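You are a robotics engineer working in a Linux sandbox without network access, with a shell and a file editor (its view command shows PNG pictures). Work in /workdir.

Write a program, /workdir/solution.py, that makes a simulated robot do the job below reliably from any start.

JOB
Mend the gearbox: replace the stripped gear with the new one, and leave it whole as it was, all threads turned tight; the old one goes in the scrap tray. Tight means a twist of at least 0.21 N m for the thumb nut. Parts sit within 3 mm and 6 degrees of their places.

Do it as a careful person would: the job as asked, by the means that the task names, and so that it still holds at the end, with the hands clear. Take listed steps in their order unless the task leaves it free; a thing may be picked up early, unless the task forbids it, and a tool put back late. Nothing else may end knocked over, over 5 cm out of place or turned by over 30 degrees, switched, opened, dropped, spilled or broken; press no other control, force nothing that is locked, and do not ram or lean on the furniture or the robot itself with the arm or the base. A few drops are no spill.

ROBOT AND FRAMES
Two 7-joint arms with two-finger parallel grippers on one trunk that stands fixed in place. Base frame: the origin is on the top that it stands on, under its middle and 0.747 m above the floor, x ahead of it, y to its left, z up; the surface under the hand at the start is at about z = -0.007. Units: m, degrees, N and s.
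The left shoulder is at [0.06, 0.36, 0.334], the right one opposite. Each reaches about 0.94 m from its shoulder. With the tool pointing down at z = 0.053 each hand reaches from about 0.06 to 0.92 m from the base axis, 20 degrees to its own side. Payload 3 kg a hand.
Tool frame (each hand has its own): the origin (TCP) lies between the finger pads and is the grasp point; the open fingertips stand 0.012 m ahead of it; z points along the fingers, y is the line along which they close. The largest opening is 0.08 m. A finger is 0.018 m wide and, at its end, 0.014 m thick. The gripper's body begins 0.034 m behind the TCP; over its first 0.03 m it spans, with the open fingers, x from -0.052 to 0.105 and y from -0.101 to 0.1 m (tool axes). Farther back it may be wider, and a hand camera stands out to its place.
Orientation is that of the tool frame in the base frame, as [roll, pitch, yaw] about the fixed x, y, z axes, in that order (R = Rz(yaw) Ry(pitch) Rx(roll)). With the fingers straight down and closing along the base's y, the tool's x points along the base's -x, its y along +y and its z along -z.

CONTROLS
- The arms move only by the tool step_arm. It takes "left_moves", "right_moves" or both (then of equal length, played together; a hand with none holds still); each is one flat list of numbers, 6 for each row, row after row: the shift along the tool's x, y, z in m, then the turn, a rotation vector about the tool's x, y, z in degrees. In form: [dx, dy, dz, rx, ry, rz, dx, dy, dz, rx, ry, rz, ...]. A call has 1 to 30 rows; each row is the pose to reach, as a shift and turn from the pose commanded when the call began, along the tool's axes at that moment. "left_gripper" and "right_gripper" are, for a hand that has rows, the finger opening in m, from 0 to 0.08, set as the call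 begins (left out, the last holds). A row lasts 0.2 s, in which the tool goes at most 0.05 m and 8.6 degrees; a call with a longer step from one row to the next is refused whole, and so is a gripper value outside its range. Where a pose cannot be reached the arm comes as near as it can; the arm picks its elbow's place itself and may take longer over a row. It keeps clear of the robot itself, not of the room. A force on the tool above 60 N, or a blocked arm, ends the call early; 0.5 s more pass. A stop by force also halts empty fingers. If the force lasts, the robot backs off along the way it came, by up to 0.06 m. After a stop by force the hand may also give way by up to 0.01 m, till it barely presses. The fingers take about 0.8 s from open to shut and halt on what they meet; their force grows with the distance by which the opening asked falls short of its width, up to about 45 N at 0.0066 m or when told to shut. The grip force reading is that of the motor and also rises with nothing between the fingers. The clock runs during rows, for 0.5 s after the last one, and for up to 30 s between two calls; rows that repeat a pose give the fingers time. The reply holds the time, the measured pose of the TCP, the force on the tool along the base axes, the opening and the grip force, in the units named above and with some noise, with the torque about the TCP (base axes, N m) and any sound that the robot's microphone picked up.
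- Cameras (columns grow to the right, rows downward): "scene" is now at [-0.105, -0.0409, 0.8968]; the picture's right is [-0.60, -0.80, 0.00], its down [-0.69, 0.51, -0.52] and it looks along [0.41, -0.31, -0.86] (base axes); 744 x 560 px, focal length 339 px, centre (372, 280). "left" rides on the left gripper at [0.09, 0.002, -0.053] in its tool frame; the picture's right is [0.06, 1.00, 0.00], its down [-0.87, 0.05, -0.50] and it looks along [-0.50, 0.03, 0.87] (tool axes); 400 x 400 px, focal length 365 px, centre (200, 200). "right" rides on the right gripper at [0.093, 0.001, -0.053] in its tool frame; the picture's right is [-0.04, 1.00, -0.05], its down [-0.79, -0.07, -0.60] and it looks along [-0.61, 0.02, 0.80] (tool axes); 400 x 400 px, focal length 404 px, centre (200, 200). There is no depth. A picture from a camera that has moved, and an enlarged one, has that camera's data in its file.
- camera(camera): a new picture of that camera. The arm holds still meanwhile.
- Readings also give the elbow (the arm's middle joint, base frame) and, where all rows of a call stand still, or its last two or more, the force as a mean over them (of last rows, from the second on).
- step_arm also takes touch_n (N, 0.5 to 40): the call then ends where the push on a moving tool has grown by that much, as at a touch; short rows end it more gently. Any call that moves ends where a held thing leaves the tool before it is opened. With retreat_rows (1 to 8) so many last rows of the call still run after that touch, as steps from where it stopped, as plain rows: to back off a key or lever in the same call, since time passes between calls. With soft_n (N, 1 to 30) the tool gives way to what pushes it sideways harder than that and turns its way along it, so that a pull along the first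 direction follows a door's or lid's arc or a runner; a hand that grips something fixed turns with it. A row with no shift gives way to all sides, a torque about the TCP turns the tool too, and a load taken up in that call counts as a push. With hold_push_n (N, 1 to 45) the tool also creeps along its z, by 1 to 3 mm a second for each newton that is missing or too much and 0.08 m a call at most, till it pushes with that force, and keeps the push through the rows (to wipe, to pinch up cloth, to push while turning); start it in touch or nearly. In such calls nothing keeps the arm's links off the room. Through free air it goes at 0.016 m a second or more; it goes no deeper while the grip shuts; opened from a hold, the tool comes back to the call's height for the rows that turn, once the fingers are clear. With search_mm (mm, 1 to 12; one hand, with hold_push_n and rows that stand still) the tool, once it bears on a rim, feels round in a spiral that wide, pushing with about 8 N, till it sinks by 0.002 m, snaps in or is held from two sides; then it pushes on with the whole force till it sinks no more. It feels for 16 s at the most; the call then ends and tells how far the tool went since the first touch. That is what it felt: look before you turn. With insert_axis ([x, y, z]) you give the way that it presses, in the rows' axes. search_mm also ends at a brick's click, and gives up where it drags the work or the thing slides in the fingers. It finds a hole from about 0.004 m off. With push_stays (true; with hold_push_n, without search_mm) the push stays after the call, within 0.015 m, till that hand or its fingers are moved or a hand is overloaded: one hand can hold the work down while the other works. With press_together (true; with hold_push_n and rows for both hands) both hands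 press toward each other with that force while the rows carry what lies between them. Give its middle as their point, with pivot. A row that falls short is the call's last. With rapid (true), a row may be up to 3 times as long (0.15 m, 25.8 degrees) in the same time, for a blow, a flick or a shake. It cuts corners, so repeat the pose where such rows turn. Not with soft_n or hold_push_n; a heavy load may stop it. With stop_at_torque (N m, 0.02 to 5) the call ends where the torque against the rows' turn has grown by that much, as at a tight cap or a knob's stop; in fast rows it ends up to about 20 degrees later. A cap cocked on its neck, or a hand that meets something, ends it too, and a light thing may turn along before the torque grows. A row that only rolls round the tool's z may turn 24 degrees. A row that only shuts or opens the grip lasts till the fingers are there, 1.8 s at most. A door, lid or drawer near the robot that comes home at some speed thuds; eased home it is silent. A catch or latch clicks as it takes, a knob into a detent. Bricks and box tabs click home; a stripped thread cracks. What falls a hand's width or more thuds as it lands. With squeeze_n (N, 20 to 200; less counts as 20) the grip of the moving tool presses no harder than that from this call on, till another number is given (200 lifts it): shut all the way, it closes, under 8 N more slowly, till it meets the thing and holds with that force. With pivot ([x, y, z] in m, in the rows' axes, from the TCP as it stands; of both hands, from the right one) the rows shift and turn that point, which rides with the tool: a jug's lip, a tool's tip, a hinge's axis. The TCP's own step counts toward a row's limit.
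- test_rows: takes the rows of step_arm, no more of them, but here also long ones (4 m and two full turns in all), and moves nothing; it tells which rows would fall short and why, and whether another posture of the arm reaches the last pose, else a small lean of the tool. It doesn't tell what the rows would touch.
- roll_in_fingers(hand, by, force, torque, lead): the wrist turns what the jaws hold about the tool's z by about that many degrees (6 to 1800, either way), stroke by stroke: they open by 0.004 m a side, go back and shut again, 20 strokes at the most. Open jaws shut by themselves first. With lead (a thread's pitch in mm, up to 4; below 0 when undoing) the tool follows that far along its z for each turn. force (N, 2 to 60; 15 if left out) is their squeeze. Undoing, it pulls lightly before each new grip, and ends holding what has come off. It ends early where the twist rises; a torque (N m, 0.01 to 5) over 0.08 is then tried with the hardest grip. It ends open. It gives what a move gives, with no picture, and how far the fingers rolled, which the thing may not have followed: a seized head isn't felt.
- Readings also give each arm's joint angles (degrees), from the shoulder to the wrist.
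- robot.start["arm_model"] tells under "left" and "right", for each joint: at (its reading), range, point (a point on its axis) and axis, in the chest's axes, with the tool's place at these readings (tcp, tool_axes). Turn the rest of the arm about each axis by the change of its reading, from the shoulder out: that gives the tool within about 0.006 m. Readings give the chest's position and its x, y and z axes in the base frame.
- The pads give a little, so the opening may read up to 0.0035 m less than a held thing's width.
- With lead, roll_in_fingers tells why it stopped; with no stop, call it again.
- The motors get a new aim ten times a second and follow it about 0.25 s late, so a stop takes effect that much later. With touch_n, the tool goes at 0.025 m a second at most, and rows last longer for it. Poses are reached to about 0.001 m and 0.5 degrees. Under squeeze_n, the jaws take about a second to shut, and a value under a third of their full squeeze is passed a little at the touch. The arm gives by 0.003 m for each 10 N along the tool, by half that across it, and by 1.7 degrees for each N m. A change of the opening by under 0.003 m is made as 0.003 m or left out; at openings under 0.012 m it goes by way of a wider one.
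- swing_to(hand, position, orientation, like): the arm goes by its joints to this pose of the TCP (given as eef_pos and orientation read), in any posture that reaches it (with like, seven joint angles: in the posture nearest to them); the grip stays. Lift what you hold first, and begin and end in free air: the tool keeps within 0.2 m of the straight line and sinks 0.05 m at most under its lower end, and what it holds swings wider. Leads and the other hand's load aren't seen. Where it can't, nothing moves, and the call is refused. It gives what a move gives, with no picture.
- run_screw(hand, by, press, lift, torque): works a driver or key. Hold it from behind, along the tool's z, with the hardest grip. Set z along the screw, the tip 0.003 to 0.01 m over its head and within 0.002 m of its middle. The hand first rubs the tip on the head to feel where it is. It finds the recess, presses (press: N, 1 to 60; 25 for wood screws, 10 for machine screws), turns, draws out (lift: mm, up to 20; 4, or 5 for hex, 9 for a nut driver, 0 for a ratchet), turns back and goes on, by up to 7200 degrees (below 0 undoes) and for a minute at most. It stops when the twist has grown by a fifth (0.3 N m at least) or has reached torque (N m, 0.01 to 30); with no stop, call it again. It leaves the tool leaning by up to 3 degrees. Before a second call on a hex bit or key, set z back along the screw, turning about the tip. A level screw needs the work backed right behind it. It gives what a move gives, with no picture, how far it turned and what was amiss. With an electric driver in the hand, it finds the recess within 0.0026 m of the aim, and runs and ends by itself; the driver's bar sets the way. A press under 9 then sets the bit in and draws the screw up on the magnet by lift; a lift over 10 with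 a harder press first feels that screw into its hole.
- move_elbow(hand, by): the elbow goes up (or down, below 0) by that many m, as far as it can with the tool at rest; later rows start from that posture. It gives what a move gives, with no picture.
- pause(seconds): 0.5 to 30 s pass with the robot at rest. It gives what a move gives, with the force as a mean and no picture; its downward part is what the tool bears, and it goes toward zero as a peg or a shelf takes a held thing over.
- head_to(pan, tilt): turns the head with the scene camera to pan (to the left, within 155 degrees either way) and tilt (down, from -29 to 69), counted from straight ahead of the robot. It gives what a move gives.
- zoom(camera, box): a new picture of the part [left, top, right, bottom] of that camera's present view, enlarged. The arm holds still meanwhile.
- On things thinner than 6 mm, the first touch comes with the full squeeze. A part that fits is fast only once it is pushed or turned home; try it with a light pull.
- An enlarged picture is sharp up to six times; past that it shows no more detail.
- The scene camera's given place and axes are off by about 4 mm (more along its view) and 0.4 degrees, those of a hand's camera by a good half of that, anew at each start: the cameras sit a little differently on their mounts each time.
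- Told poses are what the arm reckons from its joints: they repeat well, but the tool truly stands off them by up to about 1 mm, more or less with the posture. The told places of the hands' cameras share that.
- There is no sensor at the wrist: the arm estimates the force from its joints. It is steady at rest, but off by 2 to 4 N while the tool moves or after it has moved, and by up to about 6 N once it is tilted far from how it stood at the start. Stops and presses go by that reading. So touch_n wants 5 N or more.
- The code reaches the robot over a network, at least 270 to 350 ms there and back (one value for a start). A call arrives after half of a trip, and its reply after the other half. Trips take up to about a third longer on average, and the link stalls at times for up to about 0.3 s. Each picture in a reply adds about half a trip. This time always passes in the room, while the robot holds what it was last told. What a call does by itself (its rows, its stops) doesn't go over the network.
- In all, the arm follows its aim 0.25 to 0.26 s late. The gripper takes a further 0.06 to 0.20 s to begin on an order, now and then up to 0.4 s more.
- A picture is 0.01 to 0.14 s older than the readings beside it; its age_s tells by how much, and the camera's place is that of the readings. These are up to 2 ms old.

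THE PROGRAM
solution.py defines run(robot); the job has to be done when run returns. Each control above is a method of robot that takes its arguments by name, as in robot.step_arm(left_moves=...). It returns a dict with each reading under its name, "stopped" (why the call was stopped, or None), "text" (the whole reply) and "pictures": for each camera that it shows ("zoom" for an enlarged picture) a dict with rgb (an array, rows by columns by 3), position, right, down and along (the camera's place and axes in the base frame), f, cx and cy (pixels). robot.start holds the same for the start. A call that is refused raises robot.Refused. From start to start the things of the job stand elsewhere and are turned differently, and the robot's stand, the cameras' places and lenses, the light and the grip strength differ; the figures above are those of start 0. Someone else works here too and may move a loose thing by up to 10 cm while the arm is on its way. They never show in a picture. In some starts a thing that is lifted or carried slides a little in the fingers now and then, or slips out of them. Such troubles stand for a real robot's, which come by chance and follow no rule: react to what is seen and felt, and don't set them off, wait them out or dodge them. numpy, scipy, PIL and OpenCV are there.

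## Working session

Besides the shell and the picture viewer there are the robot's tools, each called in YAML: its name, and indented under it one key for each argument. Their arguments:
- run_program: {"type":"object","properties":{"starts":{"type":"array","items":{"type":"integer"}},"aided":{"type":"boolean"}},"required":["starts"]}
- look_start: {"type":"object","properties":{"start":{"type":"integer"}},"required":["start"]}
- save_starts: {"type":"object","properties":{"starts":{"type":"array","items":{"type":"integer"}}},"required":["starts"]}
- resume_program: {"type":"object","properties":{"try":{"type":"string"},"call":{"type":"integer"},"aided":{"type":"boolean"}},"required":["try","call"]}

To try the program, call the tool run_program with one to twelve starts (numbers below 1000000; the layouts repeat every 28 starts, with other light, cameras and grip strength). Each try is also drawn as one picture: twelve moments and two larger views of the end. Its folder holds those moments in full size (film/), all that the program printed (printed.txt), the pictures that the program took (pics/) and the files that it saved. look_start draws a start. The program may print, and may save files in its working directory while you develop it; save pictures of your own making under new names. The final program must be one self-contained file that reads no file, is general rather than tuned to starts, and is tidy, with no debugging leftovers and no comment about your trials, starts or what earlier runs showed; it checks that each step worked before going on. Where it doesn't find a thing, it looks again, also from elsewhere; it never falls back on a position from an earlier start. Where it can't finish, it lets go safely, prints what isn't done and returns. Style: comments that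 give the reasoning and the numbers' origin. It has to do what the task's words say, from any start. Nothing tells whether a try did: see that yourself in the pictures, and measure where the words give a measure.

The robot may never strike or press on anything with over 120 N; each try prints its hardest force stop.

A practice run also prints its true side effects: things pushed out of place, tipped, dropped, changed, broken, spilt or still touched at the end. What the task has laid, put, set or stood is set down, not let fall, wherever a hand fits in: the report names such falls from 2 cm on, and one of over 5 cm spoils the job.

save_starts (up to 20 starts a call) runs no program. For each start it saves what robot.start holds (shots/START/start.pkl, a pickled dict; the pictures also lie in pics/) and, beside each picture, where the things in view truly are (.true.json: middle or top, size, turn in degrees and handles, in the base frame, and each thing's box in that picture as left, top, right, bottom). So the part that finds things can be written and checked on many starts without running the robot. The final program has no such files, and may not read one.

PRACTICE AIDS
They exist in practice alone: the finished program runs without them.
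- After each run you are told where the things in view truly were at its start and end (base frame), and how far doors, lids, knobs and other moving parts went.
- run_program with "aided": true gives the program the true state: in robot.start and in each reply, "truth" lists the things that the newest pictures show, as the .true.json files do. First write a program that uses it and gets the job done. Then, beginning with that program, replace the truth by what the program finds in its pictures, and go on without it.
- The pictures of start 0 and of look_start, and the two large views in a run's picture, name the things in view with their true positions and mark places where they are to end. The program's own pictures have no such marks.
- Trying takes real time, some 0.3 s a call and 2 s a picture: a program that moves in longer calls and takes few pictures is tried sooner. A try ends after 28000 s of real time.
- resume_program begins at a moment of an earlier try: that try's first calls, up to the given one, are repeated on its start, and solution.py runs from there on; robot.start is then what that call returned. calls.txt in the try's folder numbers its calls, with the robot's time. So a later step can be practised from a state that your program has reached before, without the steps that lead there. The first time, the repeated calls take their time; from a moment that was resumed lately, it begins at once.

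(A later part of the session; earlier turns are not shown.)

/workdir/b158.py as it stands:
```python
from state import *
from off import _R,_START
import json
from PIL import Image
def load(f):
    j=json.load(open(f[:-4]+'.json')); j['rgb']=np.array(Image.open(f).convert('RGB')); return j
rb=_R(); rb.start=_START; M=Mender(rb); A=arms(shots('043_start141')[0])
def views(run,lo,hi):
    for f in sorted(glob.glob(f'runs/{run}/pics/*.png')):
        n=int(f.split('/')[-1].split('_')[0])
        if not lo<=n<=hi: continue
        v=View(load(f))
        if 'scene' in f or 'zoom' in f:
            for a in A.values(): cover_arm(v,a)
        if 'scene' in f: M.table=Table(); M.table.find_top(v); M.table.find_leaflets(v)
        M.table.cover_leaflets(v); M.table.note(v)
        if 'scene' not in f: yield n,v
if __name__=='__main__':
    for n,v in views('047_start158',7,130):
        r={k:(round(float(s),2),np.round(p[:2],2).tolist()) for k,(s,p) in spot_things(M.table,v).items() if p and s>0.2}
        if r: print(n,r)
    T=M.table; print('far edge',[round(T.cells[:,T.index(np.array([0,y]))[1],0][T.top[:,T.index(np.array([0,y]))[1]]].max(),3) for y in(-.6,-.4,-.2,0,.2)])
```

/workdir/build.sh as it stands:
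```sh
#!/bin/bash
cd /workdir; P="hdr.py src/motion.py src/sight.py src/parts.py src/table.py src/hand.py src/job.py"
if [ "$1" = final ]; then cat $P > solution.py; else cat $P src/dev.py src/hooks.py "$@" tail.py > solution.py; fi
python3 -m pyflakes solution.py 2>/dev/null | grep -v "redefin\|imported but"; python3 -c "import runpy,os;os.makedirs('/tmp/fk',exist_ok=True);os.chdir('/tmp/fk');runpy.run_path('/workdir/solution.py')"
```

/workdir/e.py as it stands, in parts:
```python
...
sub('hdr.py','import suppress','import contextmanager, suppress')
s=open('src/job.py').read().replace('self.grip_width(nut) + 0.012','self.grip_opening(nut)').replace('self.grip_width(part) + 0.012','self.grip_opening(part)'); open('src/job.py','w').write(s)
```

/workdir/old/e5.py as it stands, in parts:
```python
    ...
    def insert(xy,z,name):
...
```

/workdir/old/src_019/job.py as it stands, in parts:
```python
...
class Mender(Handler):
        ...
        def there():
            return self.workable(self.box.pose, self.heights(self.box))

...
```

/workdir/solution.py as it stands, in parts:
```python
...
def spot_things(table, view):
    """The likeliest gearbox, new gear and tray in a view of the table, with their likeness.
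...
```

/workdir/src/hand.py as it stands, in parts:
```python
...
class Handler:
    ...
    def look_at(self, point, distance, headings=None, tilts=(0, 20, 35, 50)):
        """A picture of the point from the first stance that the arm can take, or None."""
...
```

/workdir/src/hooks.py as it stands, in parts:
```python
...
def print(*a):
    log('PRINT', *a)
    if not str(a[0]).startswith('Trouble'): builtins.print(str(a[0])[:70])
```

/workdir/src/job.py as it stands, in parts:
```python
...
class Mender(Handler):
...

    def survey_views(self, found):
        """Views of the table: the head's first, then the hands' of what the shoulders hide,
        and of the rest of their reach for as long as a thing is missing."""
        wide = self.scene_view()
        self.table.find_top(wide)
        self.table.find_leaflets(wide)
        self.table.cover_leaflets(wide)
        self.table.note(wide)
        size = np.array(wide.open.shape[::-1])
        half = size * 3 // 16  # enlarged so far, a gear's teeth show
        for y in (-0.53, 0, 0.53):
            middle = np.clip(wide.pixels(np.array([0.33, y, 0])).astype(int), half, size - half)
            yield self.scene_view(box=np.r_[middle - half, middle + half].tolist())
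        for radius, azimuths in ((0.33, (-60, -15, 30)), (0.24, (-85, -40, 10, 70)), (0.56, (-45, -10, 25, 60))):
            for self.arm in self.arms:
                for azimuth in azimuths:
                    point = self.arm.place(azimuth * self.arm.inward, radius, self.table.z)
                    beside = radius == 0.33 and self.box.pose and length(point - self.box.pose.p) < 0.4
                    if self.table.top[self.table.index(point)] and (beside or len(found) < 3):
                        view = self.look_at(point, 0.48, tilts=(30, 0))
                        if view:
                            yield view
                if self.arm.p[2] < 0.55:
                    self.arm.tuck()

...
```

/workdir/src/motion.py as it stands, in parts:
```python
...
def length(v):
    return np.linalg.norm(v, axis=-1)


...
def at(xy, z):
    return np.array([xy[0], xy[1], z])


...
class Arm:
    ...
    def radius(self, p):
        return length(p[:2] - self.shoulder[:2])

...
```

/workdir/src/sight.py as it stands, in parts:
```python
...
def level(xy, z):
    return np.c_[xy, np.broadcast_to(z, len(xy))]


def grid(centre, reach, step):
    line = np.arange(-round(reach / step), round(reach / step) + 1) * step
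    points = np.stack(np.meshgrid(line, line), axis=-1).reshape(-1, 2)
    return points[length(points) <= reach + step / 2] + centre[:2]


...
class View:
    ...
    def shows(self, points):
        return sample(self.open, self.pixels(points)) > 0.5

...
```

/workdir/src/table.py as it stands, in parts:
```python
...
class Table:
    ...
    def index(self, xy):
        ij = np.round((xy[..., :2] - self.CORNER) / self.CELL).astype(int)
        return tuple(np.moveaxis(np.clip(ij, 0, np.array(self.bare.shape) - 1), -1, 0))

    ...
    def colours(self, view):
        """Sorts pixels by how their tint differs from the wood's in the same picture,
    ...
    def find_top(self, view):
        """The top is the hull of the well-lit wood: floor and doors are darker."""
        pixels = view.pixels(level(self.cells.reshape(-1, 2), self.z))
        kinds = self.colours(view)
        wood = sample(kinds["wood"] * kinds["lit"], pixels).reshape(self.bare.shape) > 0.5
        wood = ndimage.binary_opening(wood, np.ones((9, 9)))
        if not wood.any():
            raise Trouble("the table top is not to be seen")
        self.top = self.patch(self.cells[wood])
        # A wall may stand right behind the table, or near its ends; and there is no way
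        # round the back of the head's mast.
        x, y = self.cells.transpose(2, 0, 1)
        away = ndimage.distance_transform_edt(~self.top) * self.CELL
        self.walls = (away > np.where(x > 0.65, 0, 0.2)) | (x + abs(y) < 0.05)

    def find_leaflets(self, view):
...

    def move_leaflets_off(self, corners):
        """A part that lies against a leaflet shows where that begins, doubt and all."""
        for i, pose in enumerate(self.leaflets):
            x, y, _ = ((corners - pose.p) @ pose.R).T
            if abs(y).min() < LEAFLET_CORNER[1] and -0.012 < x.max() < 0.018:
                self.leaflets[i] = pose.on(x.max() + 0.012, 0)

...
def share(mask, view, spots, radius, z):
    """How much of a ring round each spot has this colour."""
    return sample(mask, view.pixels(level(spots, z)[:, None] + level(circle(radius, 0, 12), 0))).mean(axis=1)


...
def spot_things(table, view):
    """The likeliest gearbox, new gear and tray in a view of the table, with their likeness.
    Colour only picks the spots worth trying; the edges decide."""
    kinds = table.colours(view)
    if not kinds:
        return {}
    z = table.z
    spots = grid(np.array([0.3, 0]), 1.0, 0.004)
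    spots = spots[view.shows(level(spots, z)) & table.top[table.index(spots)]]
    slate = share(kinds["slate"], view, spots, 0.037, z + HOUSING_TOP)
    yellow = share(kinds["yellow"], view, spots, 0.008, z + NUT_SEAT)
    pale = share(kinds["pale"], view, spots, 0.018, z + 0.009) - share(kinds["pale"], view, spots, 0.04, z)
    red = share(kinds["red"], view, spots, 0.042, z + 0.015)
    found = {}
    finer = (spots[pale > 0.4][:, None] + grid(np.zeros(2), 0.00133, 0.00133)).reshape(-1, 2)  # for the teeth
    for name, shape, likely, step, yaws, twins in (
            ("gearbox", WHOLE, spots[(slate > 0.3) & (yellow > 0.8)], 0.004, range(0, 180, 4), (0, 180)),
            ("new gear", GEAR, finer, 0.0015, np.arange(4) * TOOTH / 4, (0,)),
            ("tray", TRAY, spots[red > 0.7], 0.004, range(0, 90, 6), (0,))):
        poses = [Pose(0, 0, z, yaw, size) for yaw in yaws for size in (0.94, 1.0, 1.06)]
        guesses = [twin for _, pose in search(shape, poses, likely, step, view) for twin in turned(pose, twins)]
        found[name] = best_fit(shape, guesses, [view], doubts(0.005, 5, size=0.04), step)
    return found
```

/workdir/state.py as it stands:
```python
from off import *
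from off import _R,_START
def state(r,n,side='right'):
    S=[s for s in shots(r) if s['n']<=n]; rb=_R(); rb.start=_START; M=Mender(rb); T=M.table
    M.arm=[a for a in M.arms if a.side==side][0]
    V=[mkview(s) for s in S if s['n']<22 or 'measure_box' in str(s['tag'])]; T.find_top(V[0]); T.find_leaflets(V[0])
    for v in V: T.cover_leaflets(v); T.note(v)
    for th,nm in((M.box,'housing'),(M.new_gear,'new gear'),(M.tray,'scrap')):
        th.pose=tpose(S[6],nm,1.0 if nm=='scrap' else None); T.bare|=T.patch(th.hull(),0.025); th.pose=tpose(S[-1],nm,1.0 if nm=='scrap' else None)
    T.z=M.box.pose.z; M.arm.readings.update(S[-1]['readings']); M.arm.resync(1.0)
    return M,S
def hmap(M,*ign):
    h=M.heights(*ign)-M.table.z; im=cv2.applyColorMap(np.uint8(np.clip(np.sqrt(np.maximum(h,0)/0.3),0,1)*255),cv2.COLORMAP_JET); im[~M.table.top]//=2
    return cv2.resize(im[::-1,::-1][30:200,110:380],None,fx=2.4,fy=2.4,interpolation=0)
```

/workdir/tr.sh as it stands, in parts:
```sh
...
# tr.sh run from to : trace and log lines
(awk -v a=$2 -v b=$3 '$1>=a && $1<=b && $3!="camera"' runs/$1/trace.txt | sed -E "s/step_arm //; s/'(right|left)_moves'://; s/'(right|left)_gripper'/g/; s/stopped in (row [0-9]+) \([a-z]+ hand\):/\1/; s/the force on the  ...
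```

```bash
cd /workdir && python3 - <<'E'
p='src/table.py'; s=open(p).read()
def sub(old,new):
    global s
    assert old in s, old; s=s.replace(old,new)
sub('''        # A wall may stand right behind the table, or near its ends; and there is no way
        # round the back of the head's mast.
''','''        # A wall may stand near the table's ends, or right behind it, give or take 3 cm; and
        # there is no way round the back of the head's mast.
''')
sub('''        self.walls = (away > np.where(x > 0.65, 0, 0.2)) | (x + abs(y) < 0.05)
''','''        behind = ndimage.distance_transform_edt(self.top | (x < 0.65)) * self.CELL < 0.03
        self.walls = behind | (away > 0.2) | (x + abs(y) < 0.05)
''')
sub('''    def move_leaflets_off(self, corners):
''','''    def spots_in(self, view):
        spots = grid(np.array([0.3, 0]), 1.0, 0.004)
        return spots[view.shows(level(spots, self.z)) & self.top[self.index(spots)]]

    def pale_spots(self, view, least):
        """The spots that look at least so much like a pale disc of a gear's size, the best first."""
        spots, kinds = self.spots_in(view), self.colours(view)
        if not kinds:
            return spots[:0]
        disc, around = [share(kinds["pale"], view, spots, radius, self.z + z) for radius, z in ((0.018, 0.009), (0.04, 0))]
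        return spots[np.argsort(around - disc)[:np.sum(disc - around > least)]]

    def move_leaflets_off(self, corners):
''')
sub('''        disc, around = [share(kinds["pale"], view, spots, radius, self.z + z) for radius, z in ((0.018, 0.009), (0.04, 0))]
        return spots[np.argsort(around - disc)[:np.sum(disc - around > least)]]
''','''        pale = kinds["pale"]
        scores = share(pale, view, spots, 0.018, self.z + 0.009) - share(pale, view, spots, 0.04, self.z)
        return spots[np.argsort(-scores)[:np.sum(scores > least)]]
''')
sub('''    z = table.z
    spots = grid(np.array([0.3, 0]), 1.0, 0.004)
    spots = spots[view.shows(level(spots, z)) & table.top[table.index(spots)]]
''','''    z, spots = table.z, table.spots_in(view)
''')
sub('''    pale = share(kinds["pale"], view, spots, 0.018, z + 0.009) - share(kinds["pale"], view, spots, 0.04, z)
''','')
sub('''    finer = (spots[pale > 0.4][:, None] + grid(np.zeros(2), 0.00133, 0.00133)).reshape(-1, 2)  # for the teeth
''','''    finer = (table.pale_spots(view, 0.4)[:, None] + grid(np.zeros(2), 0.00133, 0.00133)).reshape(-1, 2)  # for teeth
''')
open(p,'w').write(s)
p='src/job.py'; s=open(p).read()
sub('''                        view = self.look_at(point, 0.48, tilts=(30, 0))
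                        if view:
                            yield view
''','''                        yield from self.views_of(point, found)
''')
sub('''    def survey_views(self, found):
''','''    def views_of(self, point, found):
        """A view from high up, slanting if the point is far out; and a nearer one of what may be
        the missing gear, whose teeth a soft lens blurs away from there."""
        view = self.look_at(point, 0.48, tilts=(30, 0) if self.arm.radius(point) < 0.45 else (0, 30))
        if view:
            yield view
            for spot in self.table.pale_spots(view, 0.8)[:1]:
                if "new gear" not in found and (near := self.look_at(at(spot, point[2]), 0.25, tilts=(30, 50))):
                    yield near

    def survey_views(self, found):
''')
open(p,'w').write(s)
E
cat > b169.py <<'E'
from b158 import *
for n,v in views('047_start158',7,95):
    s=M.table.pale_spots(v,0.8); print(n,len(s),s[:1].round(2).tolist(),end='; ')
print()
for f in sorted(glob.glob('runs/047_start169/pics/*right.png'),key=lambda f:int(f.split('/')[-1].split('_')[0])):
    n=int(f.split('/')[-1].split('_')[0])
    if n<330: continue
    j=json.load(open(f[:-4]+'.json')); e=np.array(j['position']); a=np.array(j['along']); p=e[:2]+0.092*a[:2]/length(a[:2])
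    print(f'{n}:r{length(p-[.06,-.36]):.3f}' if 0.13<e[2]<0.16 and abs(a[2]+.8)<.08 else f'{n}',end=' ')
E
python3 b169.py
```

```text
8 27 [[0.4, -0.2]]; 9 29 [[0.4, -0.2]]; 11 12 [[0.33, 0.76]]; 16 7 [[0.18, -0.53]]; 20 58 [[0.29, -0.4]]; 24 30 [[0.4, -0.22]]; 32 9 [[0.19, 0.61]]; 36 5 [[0.29, 0.46]]; 41 25 [[0.26, 0.28]]; 49 6 [[0.18, -0.44]]; 52 42 [[0.4, -0.22]]; 58 5 [[0.12, -0.01]]; 67 3 [[0.08, 0.58]]; 70 18 [[0.2, 0.51]]; 75 38 [[0.22, 0.2]]; 80 8 [[0.1, 0.07]]; 88 0 []; 90 31 [[0.49, -0.55]]; 
331:r0.336 333 337 340 350 352 354 356 358 362 368 374 377 379 382:r0.364 385 390 394 406 450:r0.323 457:r0.326 461:r0.327 465:r0.328 469:r0.327 474:r0.325 478:r0.322 483:r0.320 487:r0.323 491:r0.326 495:r0.328 501:r0.329 509 511 514 516 519 521:r0.502 524 528 546:r0.321 550:r0.325 554:r0.326 561 563 567 569 572 574:r0.502 577 581 585 589:r0.502 594 606 616 618 620 625 628 630 632 634 636 640 644 646 648 663:r0.344 667:r0.347 671:r0.347 677:r0.348 698:r0.347 701 703 706 708 711:r0.502 713 717 722 731 779:r0.361 783:r0.364 787:r0.366 793:r0.367 800:r0.367 806:r0.365 816:r0.362 822:r0.363 826:r0.366 830:r0.367 834:r0.366 838:r0.364 842:r0.362 847:r0.363 851:r0.365 857:r0.367 864:r0.366 868:r0.364 874:r0.365 890:r0.364 916:r0.360 919 921 924 926 928 939 949 959 968 971 981 984 
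```

```bash
cd /workdir && python3 - <<'E'
p='src/job.py'; s=open(p).read()
old=s[s.index('        """A view from high up, slanting'):s.index('    def survey_views')]
new='''        """A view from high up, slanting if the point is far out; then nearer ones of what may be
        the missing gear. From afar a soft lens blurs its teeth, and it looks like a lamp's glare."""
        view = self.look_at(point, 0.48, tilts=(30, 0) if self.arm.radius(point) < 0.45 else (0, 30))
        yield view
        spots = self.table.pale_spots(view, 0.8) if view else ()
        for _ in range(3):
            if len(spots) and "new gear" not in found:
                yield self.look_at(at(spots[0], point[2]), 0.27, tilts=(30, 15))
                spots = spots[length(spots - spots[0]) > 0.05]

'''
s=s.replace(old,new).replace("yield from self.views_of(point, found)","yield from filter(None, self.views_of(point, found))")
open(p,'w').write(s)
E
grep -l "passed its limit\|blocked" runs/03[6-9]*/trace.txt runs/04*/trace.txt | while read f; do echo $f; grep -B1 "passed its limit\|blocked" $f | sed -E "s/ \['stopped.*limit at/ LIMIT/; s/'(right|left)_//g" | cut -c1-270 | head -4; done
```

```text
runs/036_start33/trace.txt
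962 2307.2 step_arm {moves':(4,[0.0,0.0,-0.006,0.0,0.0,0.0])} [0.4185,-0.293,0.0949] [179.7,-0.4,-176.1] [0.9,-2.0,-13.3] [0.19,0.15,-0.06] 0.0073 46.0 [5.2,1.5,5.3,162.1,0.7,16.7,5.9] []
963 2309.5 step_arm {moves':(7,[0.0369,0.0098,0.0001,0.0658,-0.1441,-12.2985])} [0.3897,-0.2862,0.1023] [-179.9,0.1,-165.8] [2.5,-1.4,2.4] [0.16,0.35,0.01] 0.0088 0.2 [6.8,-3.6,6.2,167.3,1.2,16.2,-2.3] LIMIT 60 N (the readings are from after the stop); the commanded pos
runs/036_start37/trace.txt
235 565.0 camera {'camera':'right'}        []
236 569.0 step_arm {moves':(7,[0.0012,-0.0085,0.001,1.6154,34.9689,-5.3766])} [0.6406,-0.5195,0.0458] [-179.9,-28.8,-165.5] [2.7,-0.6,0.3] [0.11,0.13,-0.33] 0.0306 58.4 [-16.6,47.3,5.9,89.2,-17.7,71.0,-16.3] ['the right wrist leant on something, up to 106 N', 'hardest p
runs/036_start41/trace.txt
338 754.7 step_arm {moves':(8,[-0.0519,-0.1272,-0.0009,0.0748,0.0065,-9.9805])} [0.4452,-0.4555,0.0456] [180.0,-0.1,-178.7] [-1.1,-2.4,-0.3] [0.09,0.01,0.08] 0.0289 56.0 [-13.3,15.3,-0.5,154.9,0.3,9.9,-15.3] []
339 758.6 step_arm {moves':(17,[0.0001,0.0003,0.0367,0.0,0.0,0.0]),'touch_n':6} [0.4452,-0.4543,0.0135] [-180.0,-0.1,-178.8] [-1.4,-2.3,0.3] [0.21,-0.07,-0.01] 0.0289 55.7 [-13.4,22.0,-0.2,153.3,0.5,4.8,-15.3] LIMIT 60 N (the readings are from after the stop); the comma
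runs/038_start113/trace.txt
999 1891.3 step_arm {moves':(1,[0.0,0.0,0.0,0.0,0.0,0.0]),gripper':0.038} [0.2243,-0.0436,0.0917] [-179.9,-0.1,-51.5] [-2.5,1.5,1.2] [-0.07,-0.35,-0.12] 0.0383 0.1 [44.9,1.3,17.3,163.7,-2.0,15.0,-64.5] []
1000 1893.6 step_arm {moves':(4,[0.0016,0.0037,0.012,0.0,0.0,2.5]),gripper':0.0,'stop_at_torque':2.0} [0.2239,-0.0442,0.0891] [-180.0,0.2,-52.7] [0.0,1.7,-0.8] [-0.11,-0.13,0.04] 0.0264 37.8 [44.5,1.9,17.6,163.8,-1.6,14.3,-63.7] LIMIT 60 N (the readings are from after t
runs/038_start118/trace.txt
900 1661.2 step_arm {moves':(1,[0.0,0.0,0.0,0.0,0.0,0.0]),gripper':0.038} [0.2358,0.0599,0.0846] [-180.0,0.1,123.3] [-0.4,0.9,-1.5] [-0.11,-0.02,0.01] 0.0379 0.1 [35.3,2.1,23.4,165.1,-3.5,13.0,5.4] []
901 1663.6 step_arm {moves':(4,[0.004,0.0002,0.012,0.0,0.0,2.5]),gripper':0.0,'stop_at_torque':2.0} [0.2363,0.0592,0.0847] [179.9,0.5,121.3] [-2.5,1.8,4.7] [-0.29,0.65,0.25] 0.0259 54.4 [34.5,2.2,24.0,165.2,-4.5,12.3,4.2] LIMIT 62 N (the readings are from after the stop
runs/041_start122/trace.txt
150 325.2 camera {'camera':'right'}        []
151 328.6 step_arm {moves':(2,[0.0,0.0,-0.0067,0.0,0.0,0.0]),'touch_n':10} [0.2068,0.0719,0.1103] [179.9,0.0,11.8] [-0.3,-0.2,-1.4] [-0.12,0.04,0.04] 0.0 39.2 [43.8,10.7,25.7,145.7,-11.1,25.2,-112.6] LIMIT 67 N (the readings are from after the stop); the commanded pose 
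runs/041_start125/trace.txt
523 1135.0 swing_to {'hand':'right','position':[0.375,-0.271,0.115],'like':[16.872,-8.097,-1.274,169.339,-1.518,18.723,-153.476],'orientation':[179.9,-0.1,-9.434]} [0.3744,-0.2704,0.115] [179.7,-0.2,-9.3] [0.4,-0.3,1.3] [0.06,0.07,-0.14] 0.0283 57.1 [16.9,-8.2,-1.3,169.
524 1136.7 step_arm {moves':(7,[-0.0,-0.0,0.0135,0.0,0.0,0.0]),'touch_n':6} [0.3747,-0.2703,0.1117] [179.7,-0.3,-9.3] [0.2,0.7,2.1] [-0.14,0.03,-0.17] 0.0283 57.5 [16.9,-7.3,-1.2,169.3,-1.6,17.9,-153.4] LIMIT 60 N (the readings are from after the stop); the commanded po
runs/041_start126/trace.txt
313 674.6 step_arm {moves':(21,[0.0,0.0,0.0414,0.0,0.0,0.0]),'touch_n':6} [0.3133,-0.1454,0.0858] [-179.9,0.1,-87.4] [1.8,0.7,-1.5] [-0.17,0.15,-0.19] 0.0199 66.9 [37.6,-0.2,2.7,167.9,0.2,12.2,-52.4] ["stopped in row 11 (right hand): the force on the tool changed by as 
314 679.4 step_arm {moves':(2,[0.0,0.0,0.0,0.0,0.0,0.0]),'hold_push_n':8,'search_mm':3} [0.3159,-0.1457,0.0681] [-179.9,0.1,-87.4] [5.0,-2.7,-1.2] [-0.25,-0.08,-0.04] 0.0198 66.9 [37.1,4.5,2.5,167.0,-1.1,8.4,-51.9] ['the right tool went since the first touch: [0.0021, -
```

```bash
cd /workdir && ./build.sh final && python3 lint.py | head -2; awk 'length>120' solution.py | wc -l; md5sum solution.py; cp -r src old/src_048; python3 - <<'E'
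import sys; sys.path.insert(0,'/workdir')
from b158 import *
for n,v in views('047_start159',7,21): print(n,{k:round(float(s),2) for k,(s,p) in spot_things(M.table,v).items()})
T=M.table; j=T.index(np.array([0,-0.3]))[1]; print(T.cells[:,j,0][T.top[:,j]].max(), T.cells[:,j,0][~T.walls[:,j]].max())
E
```

```text
unused [('run', 2309), ('_', 539)]
undefined {'trouble'}
0
c754976885f2f8433927fa4b80c4975a  solution.py
8 {'gearbox': 0.62, 'new gear': 0.59, 'tray': 0.81}
9 {'gearbox': 0.62, 'new gear': 0.59, 'tray': 0.0}
10 {'gearbox': 0.0, 'new gear': 0.17, 'tray': 0.0}
13 {'gearbox': 0.33, 'new gear': 0.47, 'tray': 0.93}
16 {'gearbox': 0.61, 'new gear': 0.47, 'tray': 0.0}
0.7649999999999999 0.74
```

run_program:
  starts: [158,170,171,172,173,174,175,176,177,178,179,180]

```text
start 158: the program ran to its end; ended at 1504 s after 763 calls; force stops 0; side effects: none; picture: runs/048_start158/film.png
truly, at the start (base frame, m): gearbox housing middle [0.115, -0.175, 0.042], turned -111.0 degrees; step gear middle [0.12, -0.161, 0.047], turned -111.0 degrees; new gear middle [0.401, -0.213, 0.008], turned -18.0 degrees; gear bridge middle [0.115, -0.175, 0.069], turned -111.0 degrees; thumb nut middle [0.141, -0.108, 0.083], turned 37.0 degrees; thumb nut middle [0.089, -0.243, 0.084], turned 34.0 degrees; stripped gear middle [0.108, -0.194, 0.052], turned -111.0 degrees; scrap tray top [0.374, -0.423, 0.001], turned 156.0 degrees; gearbox leaflet middle [0.582, -0.156, 0.128], turned -98.0 degrees; scrap tray middle [0.374, -0.423, 0.011], turned 156.0 degrees
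truly, at the end (base frame, m): gearbox housing middle [0.115, -0.174, 0.042], turned -113.0 degrees; step gear middle [0.121, -0.161, 0.047], turned -113.0 degrees; new gear middle [0.107, -0.192, 0.052], turned 81.0 degrees; gear bridge middle [0.114, -0.174, 0.069], turned -113.0 degrees; thumb nut middle [0.143, -0.107, 0.082], turned 113.0 degrees; thumb nut middle [0.086, -0.24, 0.082], turned 119.0 degrees; stripped gear middle [0.384, -0.418, 0.011], turned 129.0 degrees; scrap tray top [0.374, -0.424, 0.001], turned 156.0 degrees
truly, parts that move: motor pinion turns from 0 (shut) to 360 (open) degrees: 0 at the start, 0 to 0 on the way, -0 at the end
The gearbox is mended; its nuts took 0.50 and 0.73 N m.

start 170: the program ran to its end; ended at 1341 s after 713 calls; force stops 0; side effects: none; picture: runs/048_start170/film.png
truly, at the start (base frame, m): gearbox housing middle [0.279, 0.199, 0.049], turned 35.0 degrees; step gear middle [0.266, 0.19, 0.054], turned 35.0 degrees; new gear middle [0.481, 0.365, 0.011], turned -62.0 degrees; gear bridge middle [0.279, 0.199, 0.078], turned 35.0 degrees; thumb nut middle [0.214, 0.153, 0.095], turned -172.0 degrees; thumb nut middle [0.345, 0.245, 0.093], turned 35.0 degrees; stripped gear middle [0.298, 0.212, 0.059], turned 35.0 degrees; gearbox leaflet middle [0.253, 0.605, 0.136], turned 44.0 degrees
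truly, at the end (base frame, m): gearbox housing middle [0.279, 0.199, 0.049], turned 36.0 degrees; step gear middle [0.266, 0.19, 0.054], turned 36.0 degrees; new gear middle [0.297, 0.212, 0.059], turned -173.0 degrees; gear bridge middle [0.279, 0.2, 0.078], turned 36.0 degrees; thumb nut middle [0.214, 0.153, 0.093], turned -175.0 degrees; thumb nut middle [0.344, 0.246, 0.093], turned -136.0 degrees; stripped gear middle [0.601, 0.584, 0.015], turned 162.0 degrees; scrap tray top [0.6, 0.584, 0.004], turned 57.0 degrees
truly, parts that move: motor pinion turns from 0 (shut) to 360 (open) degrees: -0 at the start, -0 to -0 on the way, 0 at the end
The gearbox is mended; its nuts took 0.48 and 0.58 N m.

start 171: the program ran to its end; ended at 1506 s after 792 calls; force stops 0; side effects: none; picture: runs/048_start171/film.png
truly, at the start (base frame, m): gearbox housing middle [0.167, 0.012, 0.046], turned -86.0 degrees; step gear middle [0.166, 0.028, 0.051], turned -86.0 degrees; new gear middle [0.43, -0.182, 0.009], turned 97.0 degrees; gear bridge middle [0.167, 0.012, 0.075], turned -86.0 degrees; thumb nut middle [0.161, 0.09, 0.09], turned -148.0 degrees; thumb nut middle [0.172, -0.065, 0.09], turned 127.0 degrees; stripped gear middle [0.168, -0.009, 0.056], turned -86.0 degrees; scrap tray top [0.231, -0.265, 0.002], turned -99.0 degrees; gearbox leaflet middle [0.574, -0.186, 0.129], turned -93.0 degrees; scrap tray middle [0.231, -0.265, 0.012], turned -99.0 degrees
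truly, at the end (base frame, m): gearbox housing middle [0.167, 0.01, 0.046], turned -86.0 degrees; step gear middle [0.166, 0.026, 0.051], turned -86.0 degrees; new gear middle [0.168, -0.011, 0.056], turned -155.0 degrees; gear bridge middle [0.167, 0.011, 0.075], turned -86.0 degrees; thumb nut middle [0.161, 0.088, 0.089], turned -131.0 degrees; thumb nut middle [0.172, -0.067, 0.089], turned 170.0 degrees; stripped gear middle [0.231, -0.264, 0.013], turned -67.0 degrees; scrap tray top [0.231, -0.264, 0.002], turned -99.0 degrees
truly, parts that move: motor pinion turns from 0 (shut) to 360 (open) degrees: 0 at the start, 0 to 0 on the way, -0 at the end
Trouble in putting the second nut on: the thumb nut slipped out of the fingers
The gearbox is mended; its nuts took 0.69 and 0.73 N m.

start 172: the program ran to its end; ended at 1531 s after 801 calls; force stops 0; side effects: none; picture: runs/048_start172/film.png
truly, at the start (base frame, m): gearbox housing middle [0.289, 0.188, 0.042], turned -144.0 degrees; step gear middle [0.301, 0.196, 0.047], turned -144.0 degrees; new gear middle [0.253, -0.04, 0.007], turned 134.0 degrees; gear bridge middle [0.289, 0.188, 0.069], turned -144.0 degrees; thumb nut middle [0.349, 0.231, 0.084], turned 173.0 degrees; thumb nut middle [0.229, 0.144, 0.084], turned -161.0 degrees; stripped gear middle [0.272, 0.176, 0.052], turned -144.0 degrees; scrap tray top [0.179, -0.207, 0.0], turned 26.0 degrees; gearbox leaflet middle [0.534, 0.107, 0.127], turned -80.0 degrees
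truly, at the end (base frame, m): gearbox housing middle [0.291, 0.186, 0.042], turned -147.0 degrees; step gear middle [0.303, 0.194, 0.047], turned -152.0 degrees; new gear middle [0.274, 0.174, 0.052], turned 135.0 degrees; gear bridge middle [0.291, 0.185, 0.069], turned -147.0 degrees; thumb nut middle [0.352, 0.226, 0.083], turned 75.0 degrees; thumb nut middle [0.229, 0.146, 0.083], turned 169.0 degrees; stripped gear middle [0.182, -0.203, 0.011], turned 27.0 degrees; scrap tray top [0.169, -0.21, 0.0], turned 24.0 degrees
truly, parts that move: motor pinion turns from 0 (shut) to 360 (open) degrees: 0 at the start, 0 to 5.2 on the way, 5.2 at the end
The gearbox is mended; its nuts took 0.58 and 0.61 N m.

start 173: the program ran to its end; ended at 1462 s after 741 calls; force stops 0; side effects: none; picture: runs/048_start173/film.png
truly, at the start (base frame, m): gearbox housing middle [0.377, -0.363, 0.041], turned -94.0 degrees; step gear middle [0.378, -0.348, 0.047], turned -94.0 degrees; gear bridge middle [0.377, -0.363, 0.07], turned -94.0 degrees; thumb nut middle [0.383, -0.285, 0.085], turned -94.0 degrees; thumb nut middle [0.371, -0.442, 0.086], turned -86.0 degrees; stripped gear middle [0.375, -0.385, 0.052], turned -94.0 degrees; scrap tray top [0.423, -0.655, -0.003], turned 161.0 degrees; motor pinion middle [0.38, -0.314, 0.035], turned to 0.0 degrees (shut 0.0, open 360.0); gearbox leaflet middle [0.647, -0.418, 0.133], turned -84.0 degrees; scrap tray middle [0.423, -0.655, 0.007], turned 161.0 degrees; wheel motor middle [0.304, 0.221, 0.018], turned -85.0 degrees
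truly, at the end (base frame, m): gearbox housing middle [0.377, -0.364, 0.041], turned -95.0 degrees; step gear middle [0.379, -0.347, 0.047], turned -97.0 degrees; new gear middle [0.375, -0.385, 0.052], turned -177.0 degrees; gear bridge middle [0.377, -0.363, 0.07], turned -95.0 degrees; thumb nut middle [0.384, -0.285, 0.085], turned 21.0 degrees; thumb nut middle [0.37, -0.442, 0.085], turned -37.0 degrees; stripped gear middle [0.425, -0.657, 0.008], turned -177.0 degrees; scrap tray top [0.423, -0.655, -0.003], turned 161.0 degrees
truly, parts that move: motor pinion turns from 0 (shut) to 360 (open) degrees: 0 at the start, 0 to 0 on the way, 0 at the end
The gearbox is mended; its nuts took 0.69 and 0.63 N m.

start 174: the program ran to its end; ended at 1789 s after 956 calls; force stops 0; side effects: none; picture: runs/048_start174/film.png
truly, at the start (base frame, m): gearbox housing middle [0.215, 0.199, 0.036], turned -70.0 degrees; step gear middle [0.21, 0.213, 0.041], turned -70.0 degrees; new gear middle [0.289, 0.03, 0.001], turned -4.0 degrees; gear bridge middle [0.215, 0.199, 0.063], turned -70.0 degrees; thumb nut middle [0.189, 0.268, 0.079], turned -116.0 degrees; thumb nut middle [0.241, 0.13, 0.079], turned 177.0 degrees; stripped gear middle [0.222, 0.18, 0.046], turned -70.0 degrees; scrap tray top [0.268, -0.11, -0.005], turned -30.0 degrees; gearbox leaflet middle [0.483, 0.274, 0.122], turned -73.0 degrees
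truly, at the end (base frame, m): gearbox housing middle [0.224, 0.201, 0.036], turned -74.0 degrees; step gear middle [0.22, 0.216, 0.041], turned -74.0 degrees; new gear middle [0.23, 0.182, 0.046], turned -74.0 degrees; gear bridge middle [0.224, 0.201, 0.063], turned -74.0 degrees; thumb nut middle [0.204, 0.272, 0.077], turned -170.0 degrees; thumb nut middle [0.243, 0.131, 0.077], turned 63.0 degrees; stripped gear middle [0.267, -0.11, 0.005], turned -90.0 degrees; scrap tray top [0.268, -0.11, -0.005], turned -30.0 degrees
truly, parts that move: motor pinion turns from 0 (shut) to 360 (open) degrees: 0 at the start, 0 to 0 on the way, -0 at the end
Trouble in fitting the bridge: the fingers met something on the way down
Trouble in putting the second nut on: the thumb nut slipped out of the fingers
The gearbox is mended; its nuts took 0.61 and 0.52 N m.

start 175: the program ran to its end; ended at 3483 s after 1901 calls; force stops 0; side effects: none; picture: runs/048_start175/film.png
truly, at the start (base frame, m): gearbox housing middle [0.265, -0.357, 0.044], turned -155.0 degrees; step gear middle [0.279, -0.351, 0.049], turned -155.0 degrees; new gear middle [0.342, -0.505, 0.007], turned 144.0 degrees; gear bridge middle [0.265, -0.357, 0.072], turned -155.0 degrees; thumb nut middle [0.334, -0.325, 0.086], turned 80.0 degrees; stripped gear middle [0.246, -0.366, 0.054], turned -155.0 degrees; gearbox leaflet middle [0.583, -0.268, 0.121], turned -89.0 degrees
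truly, at the end (base frame, m): gearbox housing middle [0.266, -0.356, 0.044], turned -156.0 degrees; step gear middle [0.28, -0.35, 0.049], turned -156.0 degrees; new gear middle [0.247, -0.365, 0.054], turned -156.0 degrees; gear bridge middle [0.267, -0.356, 0.071], turned -155.0 degrees; thumb nut middle [0.335, -0.325, 0.085], turned -27.0 degrees; thumb nut middle [0.197, -0.387, 0.085], turned -23.0 degrees; stripped gear middle [0.363, -0.631, 0.011], turned 179.0 degrees; scrap tray top [0.363, -0.631, 0.001], turned -85.0 degrees
truly, parts that move: motor pinion turns from 0 (shut) to 360 (open) degrees: 0 at the start, 0 to 0 on the way, -0 at the end
Trouble in leaving the gearbox in its place, with its nuts tight: a thumb nut does not get tight
Trouble in leaving the gearbox in its place, with its nuts tight: the gearbox is not back in its place
Trouble in leaving the gearbox in its place, with its nuts tight: the gearbox is not back in its place
Trouble in leaving the gearbox in its place, with its nuts tight: the gearbox is not back in its place
Trouble in leaving the gearbox in its place, with its nuts tight: the gearbox is not back in its place
Trouble in leaving the gearbox in its place, with its nuts tight: a thumb nut does not get tight
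Not done: leaving the gearbox in its place, with its nuts tight

start 176: the program ran to its end; ended at 1692 s after 808 calls; force stops 0; side effects: none; picture: runs/048_start176/film.png
truly, at the start (base frame, m): gearbox housing middle [0.318, -0.329, 0.043], turned -84.0 degrees; step gear middle [0.317, -0.314, 0.048], turned -84.0 degrees; new gear middle [0.282, -0.551, 0.007], turned -152.0 degrees; gear bridge middle [0.318, -0.329, 0.07], turned -84.0 degrees; thumb nut middle [0.31, -0.255, 0.085], turned 145.0 degrees; thumb nut middle [0.326, -0.404, 0.085], turned 127.0 degrees; stripped gear middle [0.321, -0.35, 0.053], turned -84.0 degrees; gearbox leaflet middle [0.586, -0.493, 0.136], turned -85.0 degrees; scrap tray middle [0.332, -0.692, 0.01], turned -55.0 degrees; control board middle [0.288, 0.116, 0.007], turned -87.0 degrees; wheel motor middle [0.341, 0.243, 0.022], turned -91.0 degrees
truly, at the end (base frame, m): gearbox housing middle [0.316, -0.329, 0.043], turned -89.0 degrees; step gear middle [0.316, -0.314, 0.048], turned -109.0 degrees; new gear middle [0.317, -0.35, 0.053], turned -55.0 degrees; gear bridge middle [0.316, -0.329, 0.07], turned -89.0 degrees; thumb nut middle [0.315, -0.254, 0.084], turned 150.0 degrees; thumb nut middle [0.318, -0.405, 0.084], turned -143.0 degrees; stripped gear middle [0.329, -0.689, 0.01], turned 169.0 degrees; scrap tray top [0.332, -0.692, 0.0], turned -55.0 degrees
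truly, parts that move: motor pinion turns from 0 (shut) to 360 (open) degrees: 0 at the start, 0 to 40.8 on the way, 40.8 at the end
The gearbox is mended; its nuts took 0.46 and 0.55 N m.

start 177: the program ran to its end; ended at 1324 s after 696 calls; force stops 0; side effects: none; picture: runs/048_start177/film.png
truly, at the start (base frame, m): gearbox housing middle [0.45, -0.339, 0.041], turned -104.0 degrees; step gear middle [0.454, -0.324, 0.046], turned -104.0 degrees; new gear middle [0.327, -0.538, 0.004], turned 104.0 degrees; gear bridge middle [0.45, -0.339, 0.069], turned -104.0 degrees; thumb nut middle [0.469, -0.264, 0.084], turned 173.0 degrees; thumb nut middle [0.432, -0.414, 0.084], turned -176.0 degrees; stripped gear middle [0.445, -0.36, 0.051], turned -104.0 degrees; scrap tray top [0.503, -0.549, -0.003], turned -79.0 degrees; scrap tray middle [0.503, -0.549, 0.007], turned -79.0 degrees; gearbox leaflet middle [0.63, -0.18, 0.126], turned -80.0 degrees
truly, at the end (base frame, m): gearbox housing middle [0.449, -0.339, 0.041], turned -104.0 degrees; step gear middle [0.452, -0.324, 0.046], turned -107.0 degrees; new gear middle [0.444, -0.361, 0.051], turned 175.0 degrees; gear bridge middle [0.45, -0.339, 0.069], turned -104.0 degrees; thumb nut middle [0.467, -0.264, 0.083], turned 96.0 degrees; thumb nut middle [0.43, -0.415, 0.083], turned 142.0 degrees; stripped gear middle [0.504, -0.55, 0.008], turned -166.0 degrees; scrap tray top [0.503, -0.549, -0.003], turned -79.0 degrees
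truly, parts that move: motor pinion turns from 0 (shut) to 360 (open) degrees: 0 at the start, 0 to 0 on the way, 0 at the end
The gearbox is mended; its nuts took 0.42 and 0.47 N m.

start 178: the program ran to its end; ended at 1483 s after 761 calls; force stops 0; side effects: none; picture: runs/048_start178/film.png
truly, at the start (base frame, m): gearbox housing middle [0.185, -0.04, 0.042], turned -83.0 degrees; step gear middle [0.183, -0.025, 0.047], turned -83.0 degrees; new gear middle [0.351, -0.087, 0.006], turned -71.0 degrees; gear bridge middle [0.185, -0.04, 0.069], turned -83.0 degrees; thumb nut middle [0.176, 0.034, 0.084], turned -118.0 degrees; thumb nut middle [0.194, -0.113, 0.082], turned -83.0 degrees; stripped gear middle [0.187, -0.06, 0.051], turned -83.0 degrees; scrap tray top [0.275, -0.3, 0.0], turned -14.0 degrees; gearbox leaflet middle [0.588, -0.073, 0.134], turned -96.0 degrees; scrap tray middle [0.275, -0.3, 0.011], turned -14.0 degrees
truly, at the end (base frame, m): gearbox housing middle [0.185, -0.039, 0.042], turned -83.0 degrees; step gear middle [0.183, -0.024, 0.047], turned -83.0 degrees; new gear middle [0.187, -0.059, 0.051], turned 0.0 degrees; gear bridge middle [0.185, -0.039, 0.069], turned -83.0 degrees; thumb nut middle [0.176, 0.034, 0.082], turned 70.0 degrees; thumb nut middle [0.194, -0.112, 0.082], turned 88.0 degrees; stripped gear middle [0.285, -0.301, 0.011], turned -110.0 degrees; scrap tray top [0.275, -0.3, 0.0], turned -14.0 degrees
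truly, parts that move: motor pinion turns from 0 (shut) to 360 (open) degrees: -0 at the start, -0 to -0 on the way, 0 at the end
The gearbox is mended; its nuts took 0.47 and 0.61 N m.

start 179: the program ran to its end; ended at 1279 s after 666 calls; force stops 0; side effects: none; picture: runs/048_start179/film.png
truly, at the start (base frame, m): gearbox housing middle [0.418, -0.32, 0.043], turned -96.0 degrees; step gear middle [0.419, -0.306, 0.048], turned -96.0 degrees; new gear middle [0.422, -0.649, 0.009], turned 94.0 degrees; gear bridge middle [0.418, -0.32, 0.069], turned -96.0 degrees; thumb nut middle [0.425, -0.25, 0.082], turned -96.0 degrees; thumb nut middle [0.411, -0.391, 0.085], turned -76.0 degrees; stripped gear middle [0.416, -0.34, 0.052], turned -96.0 degrees; scrap tray top [0.315, -0.654, 0.003], turned 16.0 degrees; gearbox leaflet middle [0.644, -0.461, 0.134], turned -84.0 degrees; scrap tray middle [0.315, -0.654, 0.013], turned 16.0 degrees; wheel motor middle [0.345, 0.183, 0.025], turned -86.0 degrees; control board middle [0.245, 0.094, 0.01], turned -84.0 degrees
truly, at the end (base frame, m): gearbox housing middle [0.418, -0.318, 0.043], turned -97.0 degrees; step gear middle [0.42, -0.304, 0.048], turned -97.0 degrees; new gear middle [0.416, -0.338, 0.052], turned -180.0 degrees; gear bridge middle [0.418, -0.319, 0.069], turned -97.0 degrees; thumb nut middle [0.427, -0.248, 0.082], turned 61.0 degrees; thumb nut middle [0.41, -0.389, 0.082], turned -168.0 degrees; stripped gear middle [0.316, -0.655, 0.013], turned 168.0 degrees; scrap tray top [0.315, -0.654, 0.003], turned 16.0 degrees
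truly, parts that move: motor pinion turns from 0 (shut) to 360 (open) degrees: -0 at the start, -0 to -0 on the way, 0 at the end
The gearbox is mended; its nuts took 0.46 and 0.40 N m.

start 180: the program ran to its end; ended at 1299 s after 658 calls; force stops 0; side effects: none; picture: runs/048_start180/film.png
truly, at the start (base frame, m): gearbox housing middle [0.34, -0.29, 0.045], turned -99.0 degrees; step gear middle [0.343, -0.273, 0.051], turned -99.0 degrees; new gear middle [0.275, -0.671, 0.006], turned -42.0 degrees; gear bridge middle [0.34, -0.29, 0.075], turned -99.0 degrees; thumb nut middle [0.353, -0.209, 0.093], turned -170.0 degrees; thumb nut middle [0.328, -0.371, 0.09], turned -99.0 degrees; stripped gear middle [0.337, -0.312, 0.056], turned -99.0 degrees; gearbox leaflet middle [0.547, -0.413, 0.134], turned -88.0 degrees; scrap tray middle [0.259, -0.514, 0.009], turned -9.0 degrees; junior robot leaflet middle [0.551, 0.352, 0.134], turned -88.0 degrees; motor pinion middle [0.348, -0.239, 0.039], turned to 0.0 degrees (shut 0.0, open 360.0)
truly, at the end (base frame, m): gearbox housing middle [0.342, -0.291, 0.045], turned -99.0 degrees; step gear middle [0.344, -0.274, 0.051], turned -99.0 degrees; new gear middle [0.338, -0.313, 0.056], turned 94.0 degrees; gear bridge middle [0.342, -0.29, 0.075], turned -100.0 degrees; thumb nut middle [0.355, -0.21, 0.09], turned 18.0 degrees; thumb nut middle [0.328, -0.371, 0.09], turned 102.0 degrees; stripped gear middle [0.259, -0.514, 0.01], turned 143.0 degrees; scrap tray top [0.259, -0.514, -0.001], turned -9.0 degrees
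truly, parts that move: motor pinion turns from 0 (shut) to 360 (open) degrees: 0 at the start, 0 to 0 on the way, 0 at the end
The gearbox is mended; its nuts took 0.37 and 0.74 N m.
```

```bash
cd /workdir && md5sum solution.py && ls runs/048_start175 && cat runs/048_start175/printed.txt | cut -c1-200 | head -60 && grep -n "^def \|^class \|^    def " src/job.py
```

```text
c754976885f2f8433927fa4b80c4975a  solution.py
calls.txt
film
film.png
pics
printed.txt
solution.py
Trouble in leaving the gearbox in its place, with its nuts tight: a thumb nut does not get tight
Trouble in leaving the gearbox in its place, with its nuts tight: the gearbox is not back in its place
Trouble in leaving the gearbox in its place, with its nuts tight: the gearbox is not back in its place
Trouble in leaving the gearbox in its place, with its nuts tight: the gearbox is not back in its place
Trouble in leaving the gearbox in its place, with its nuts tight: the gearbox is not back in its place
Trouble in leaving the gearbox in its place, with its nuts tight: a thumb nut does not get tight
Not done: leaving the gearbox in its place, with its nuts tight
5:class Mender(Handler):
12:    def __init__(self, robot):
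21:    def scene_view(self, **box):
28:    def views_of(self, point, found):
39:    def survey_views(self, found):
62:    def survey(self):
79:    def choose_arm(self):
97:    def box_at(self, pose):
105:    def side_stances(self, box, *ignored):
111:    def riders(self):
115:    def move_box(self, pose):
122:    def drawing(self, *shown):
130:    def redraw_box(self):
133:    def find_box(self):
141:    def box_views(self):
150:    def measure_box(self):
186:    def along_box(self, part, box, heights):
196:    def workable(self, box, heights, margin=0.0):
205:    def in_reach(self):
211:    def nut_stance(self, nut, box, heading, tilt, heights):
218:    def lead(self, box, nut, goal, heights, room, share=1.0):
241:    def ends_in_turn(self, box, goal):
248:    def next_lead(self, box, goal, heights, room):
257:    def any_lead(self, box, goal, heights, room):
265:    def shifts(self, box, goal):
268:    def off_by(self, box, goal):
271:    def floor_plan(self, *ignored):
277:    def places(self, suits, spacing, turns, *ignored):
289:    def work_place(self, *ignored):
296:    def walk(self, goal, there):
326:    def make_room(self):
333:    def bring_in_reach(self):
351:    def set_free(self, part):
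373:    def put_back(self):
386:    def over_nut(self, nut, roll):
395:    def roll_to(self, roll):
400:    def wind_back(self, nut, roll, z):
412:    def find_flats(self, nut):
424:    def comes_up(self):
432:    def twist(self, nut, angle, press=PRESSES[0], step=5, limit=2.0):
459:    def swing(self, nut):
471:    def follow_swing(self, nut):
475:    def break_free(self, nut):
488:    def unscrew(self, nut):
521:    def start_nut(self, nut):
542:    def draw_tight(self, nut, bears=True):
565:    def make_fast(self, nut, bears=True):
581:    def run_down(self, nut, free_strokes=0):
608:    def put_nut_on(self, nut):
622:    def tightening_stance(self, nut, box):
635:    def tighten(self, nut):
651:    def finish(self):
664:    def seat_stance(self, part):
672:    def lift_off(self, part):
698:    def lay_aside(self, part):
705:    def tray_stance(self, tilts):
715:    def into_tray(self, gear, p, heading, tilt):
737:    def scrap(self, gear):
756:    def height_over(self, z):
760:    def offer(self, part, entry, heading):
783:    def feel_for_hole(self):
786:    def wiggle(self, angle, sink=0.0):
790:    def put_on(self, part):
819:    def height_on_seat(self, part):
831:    def take_stock(self, part):
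842:    def get_clear(self):
861:    def attempt(self, name, step, *part):
886:    def mend(self):
910:def run(robot):
```

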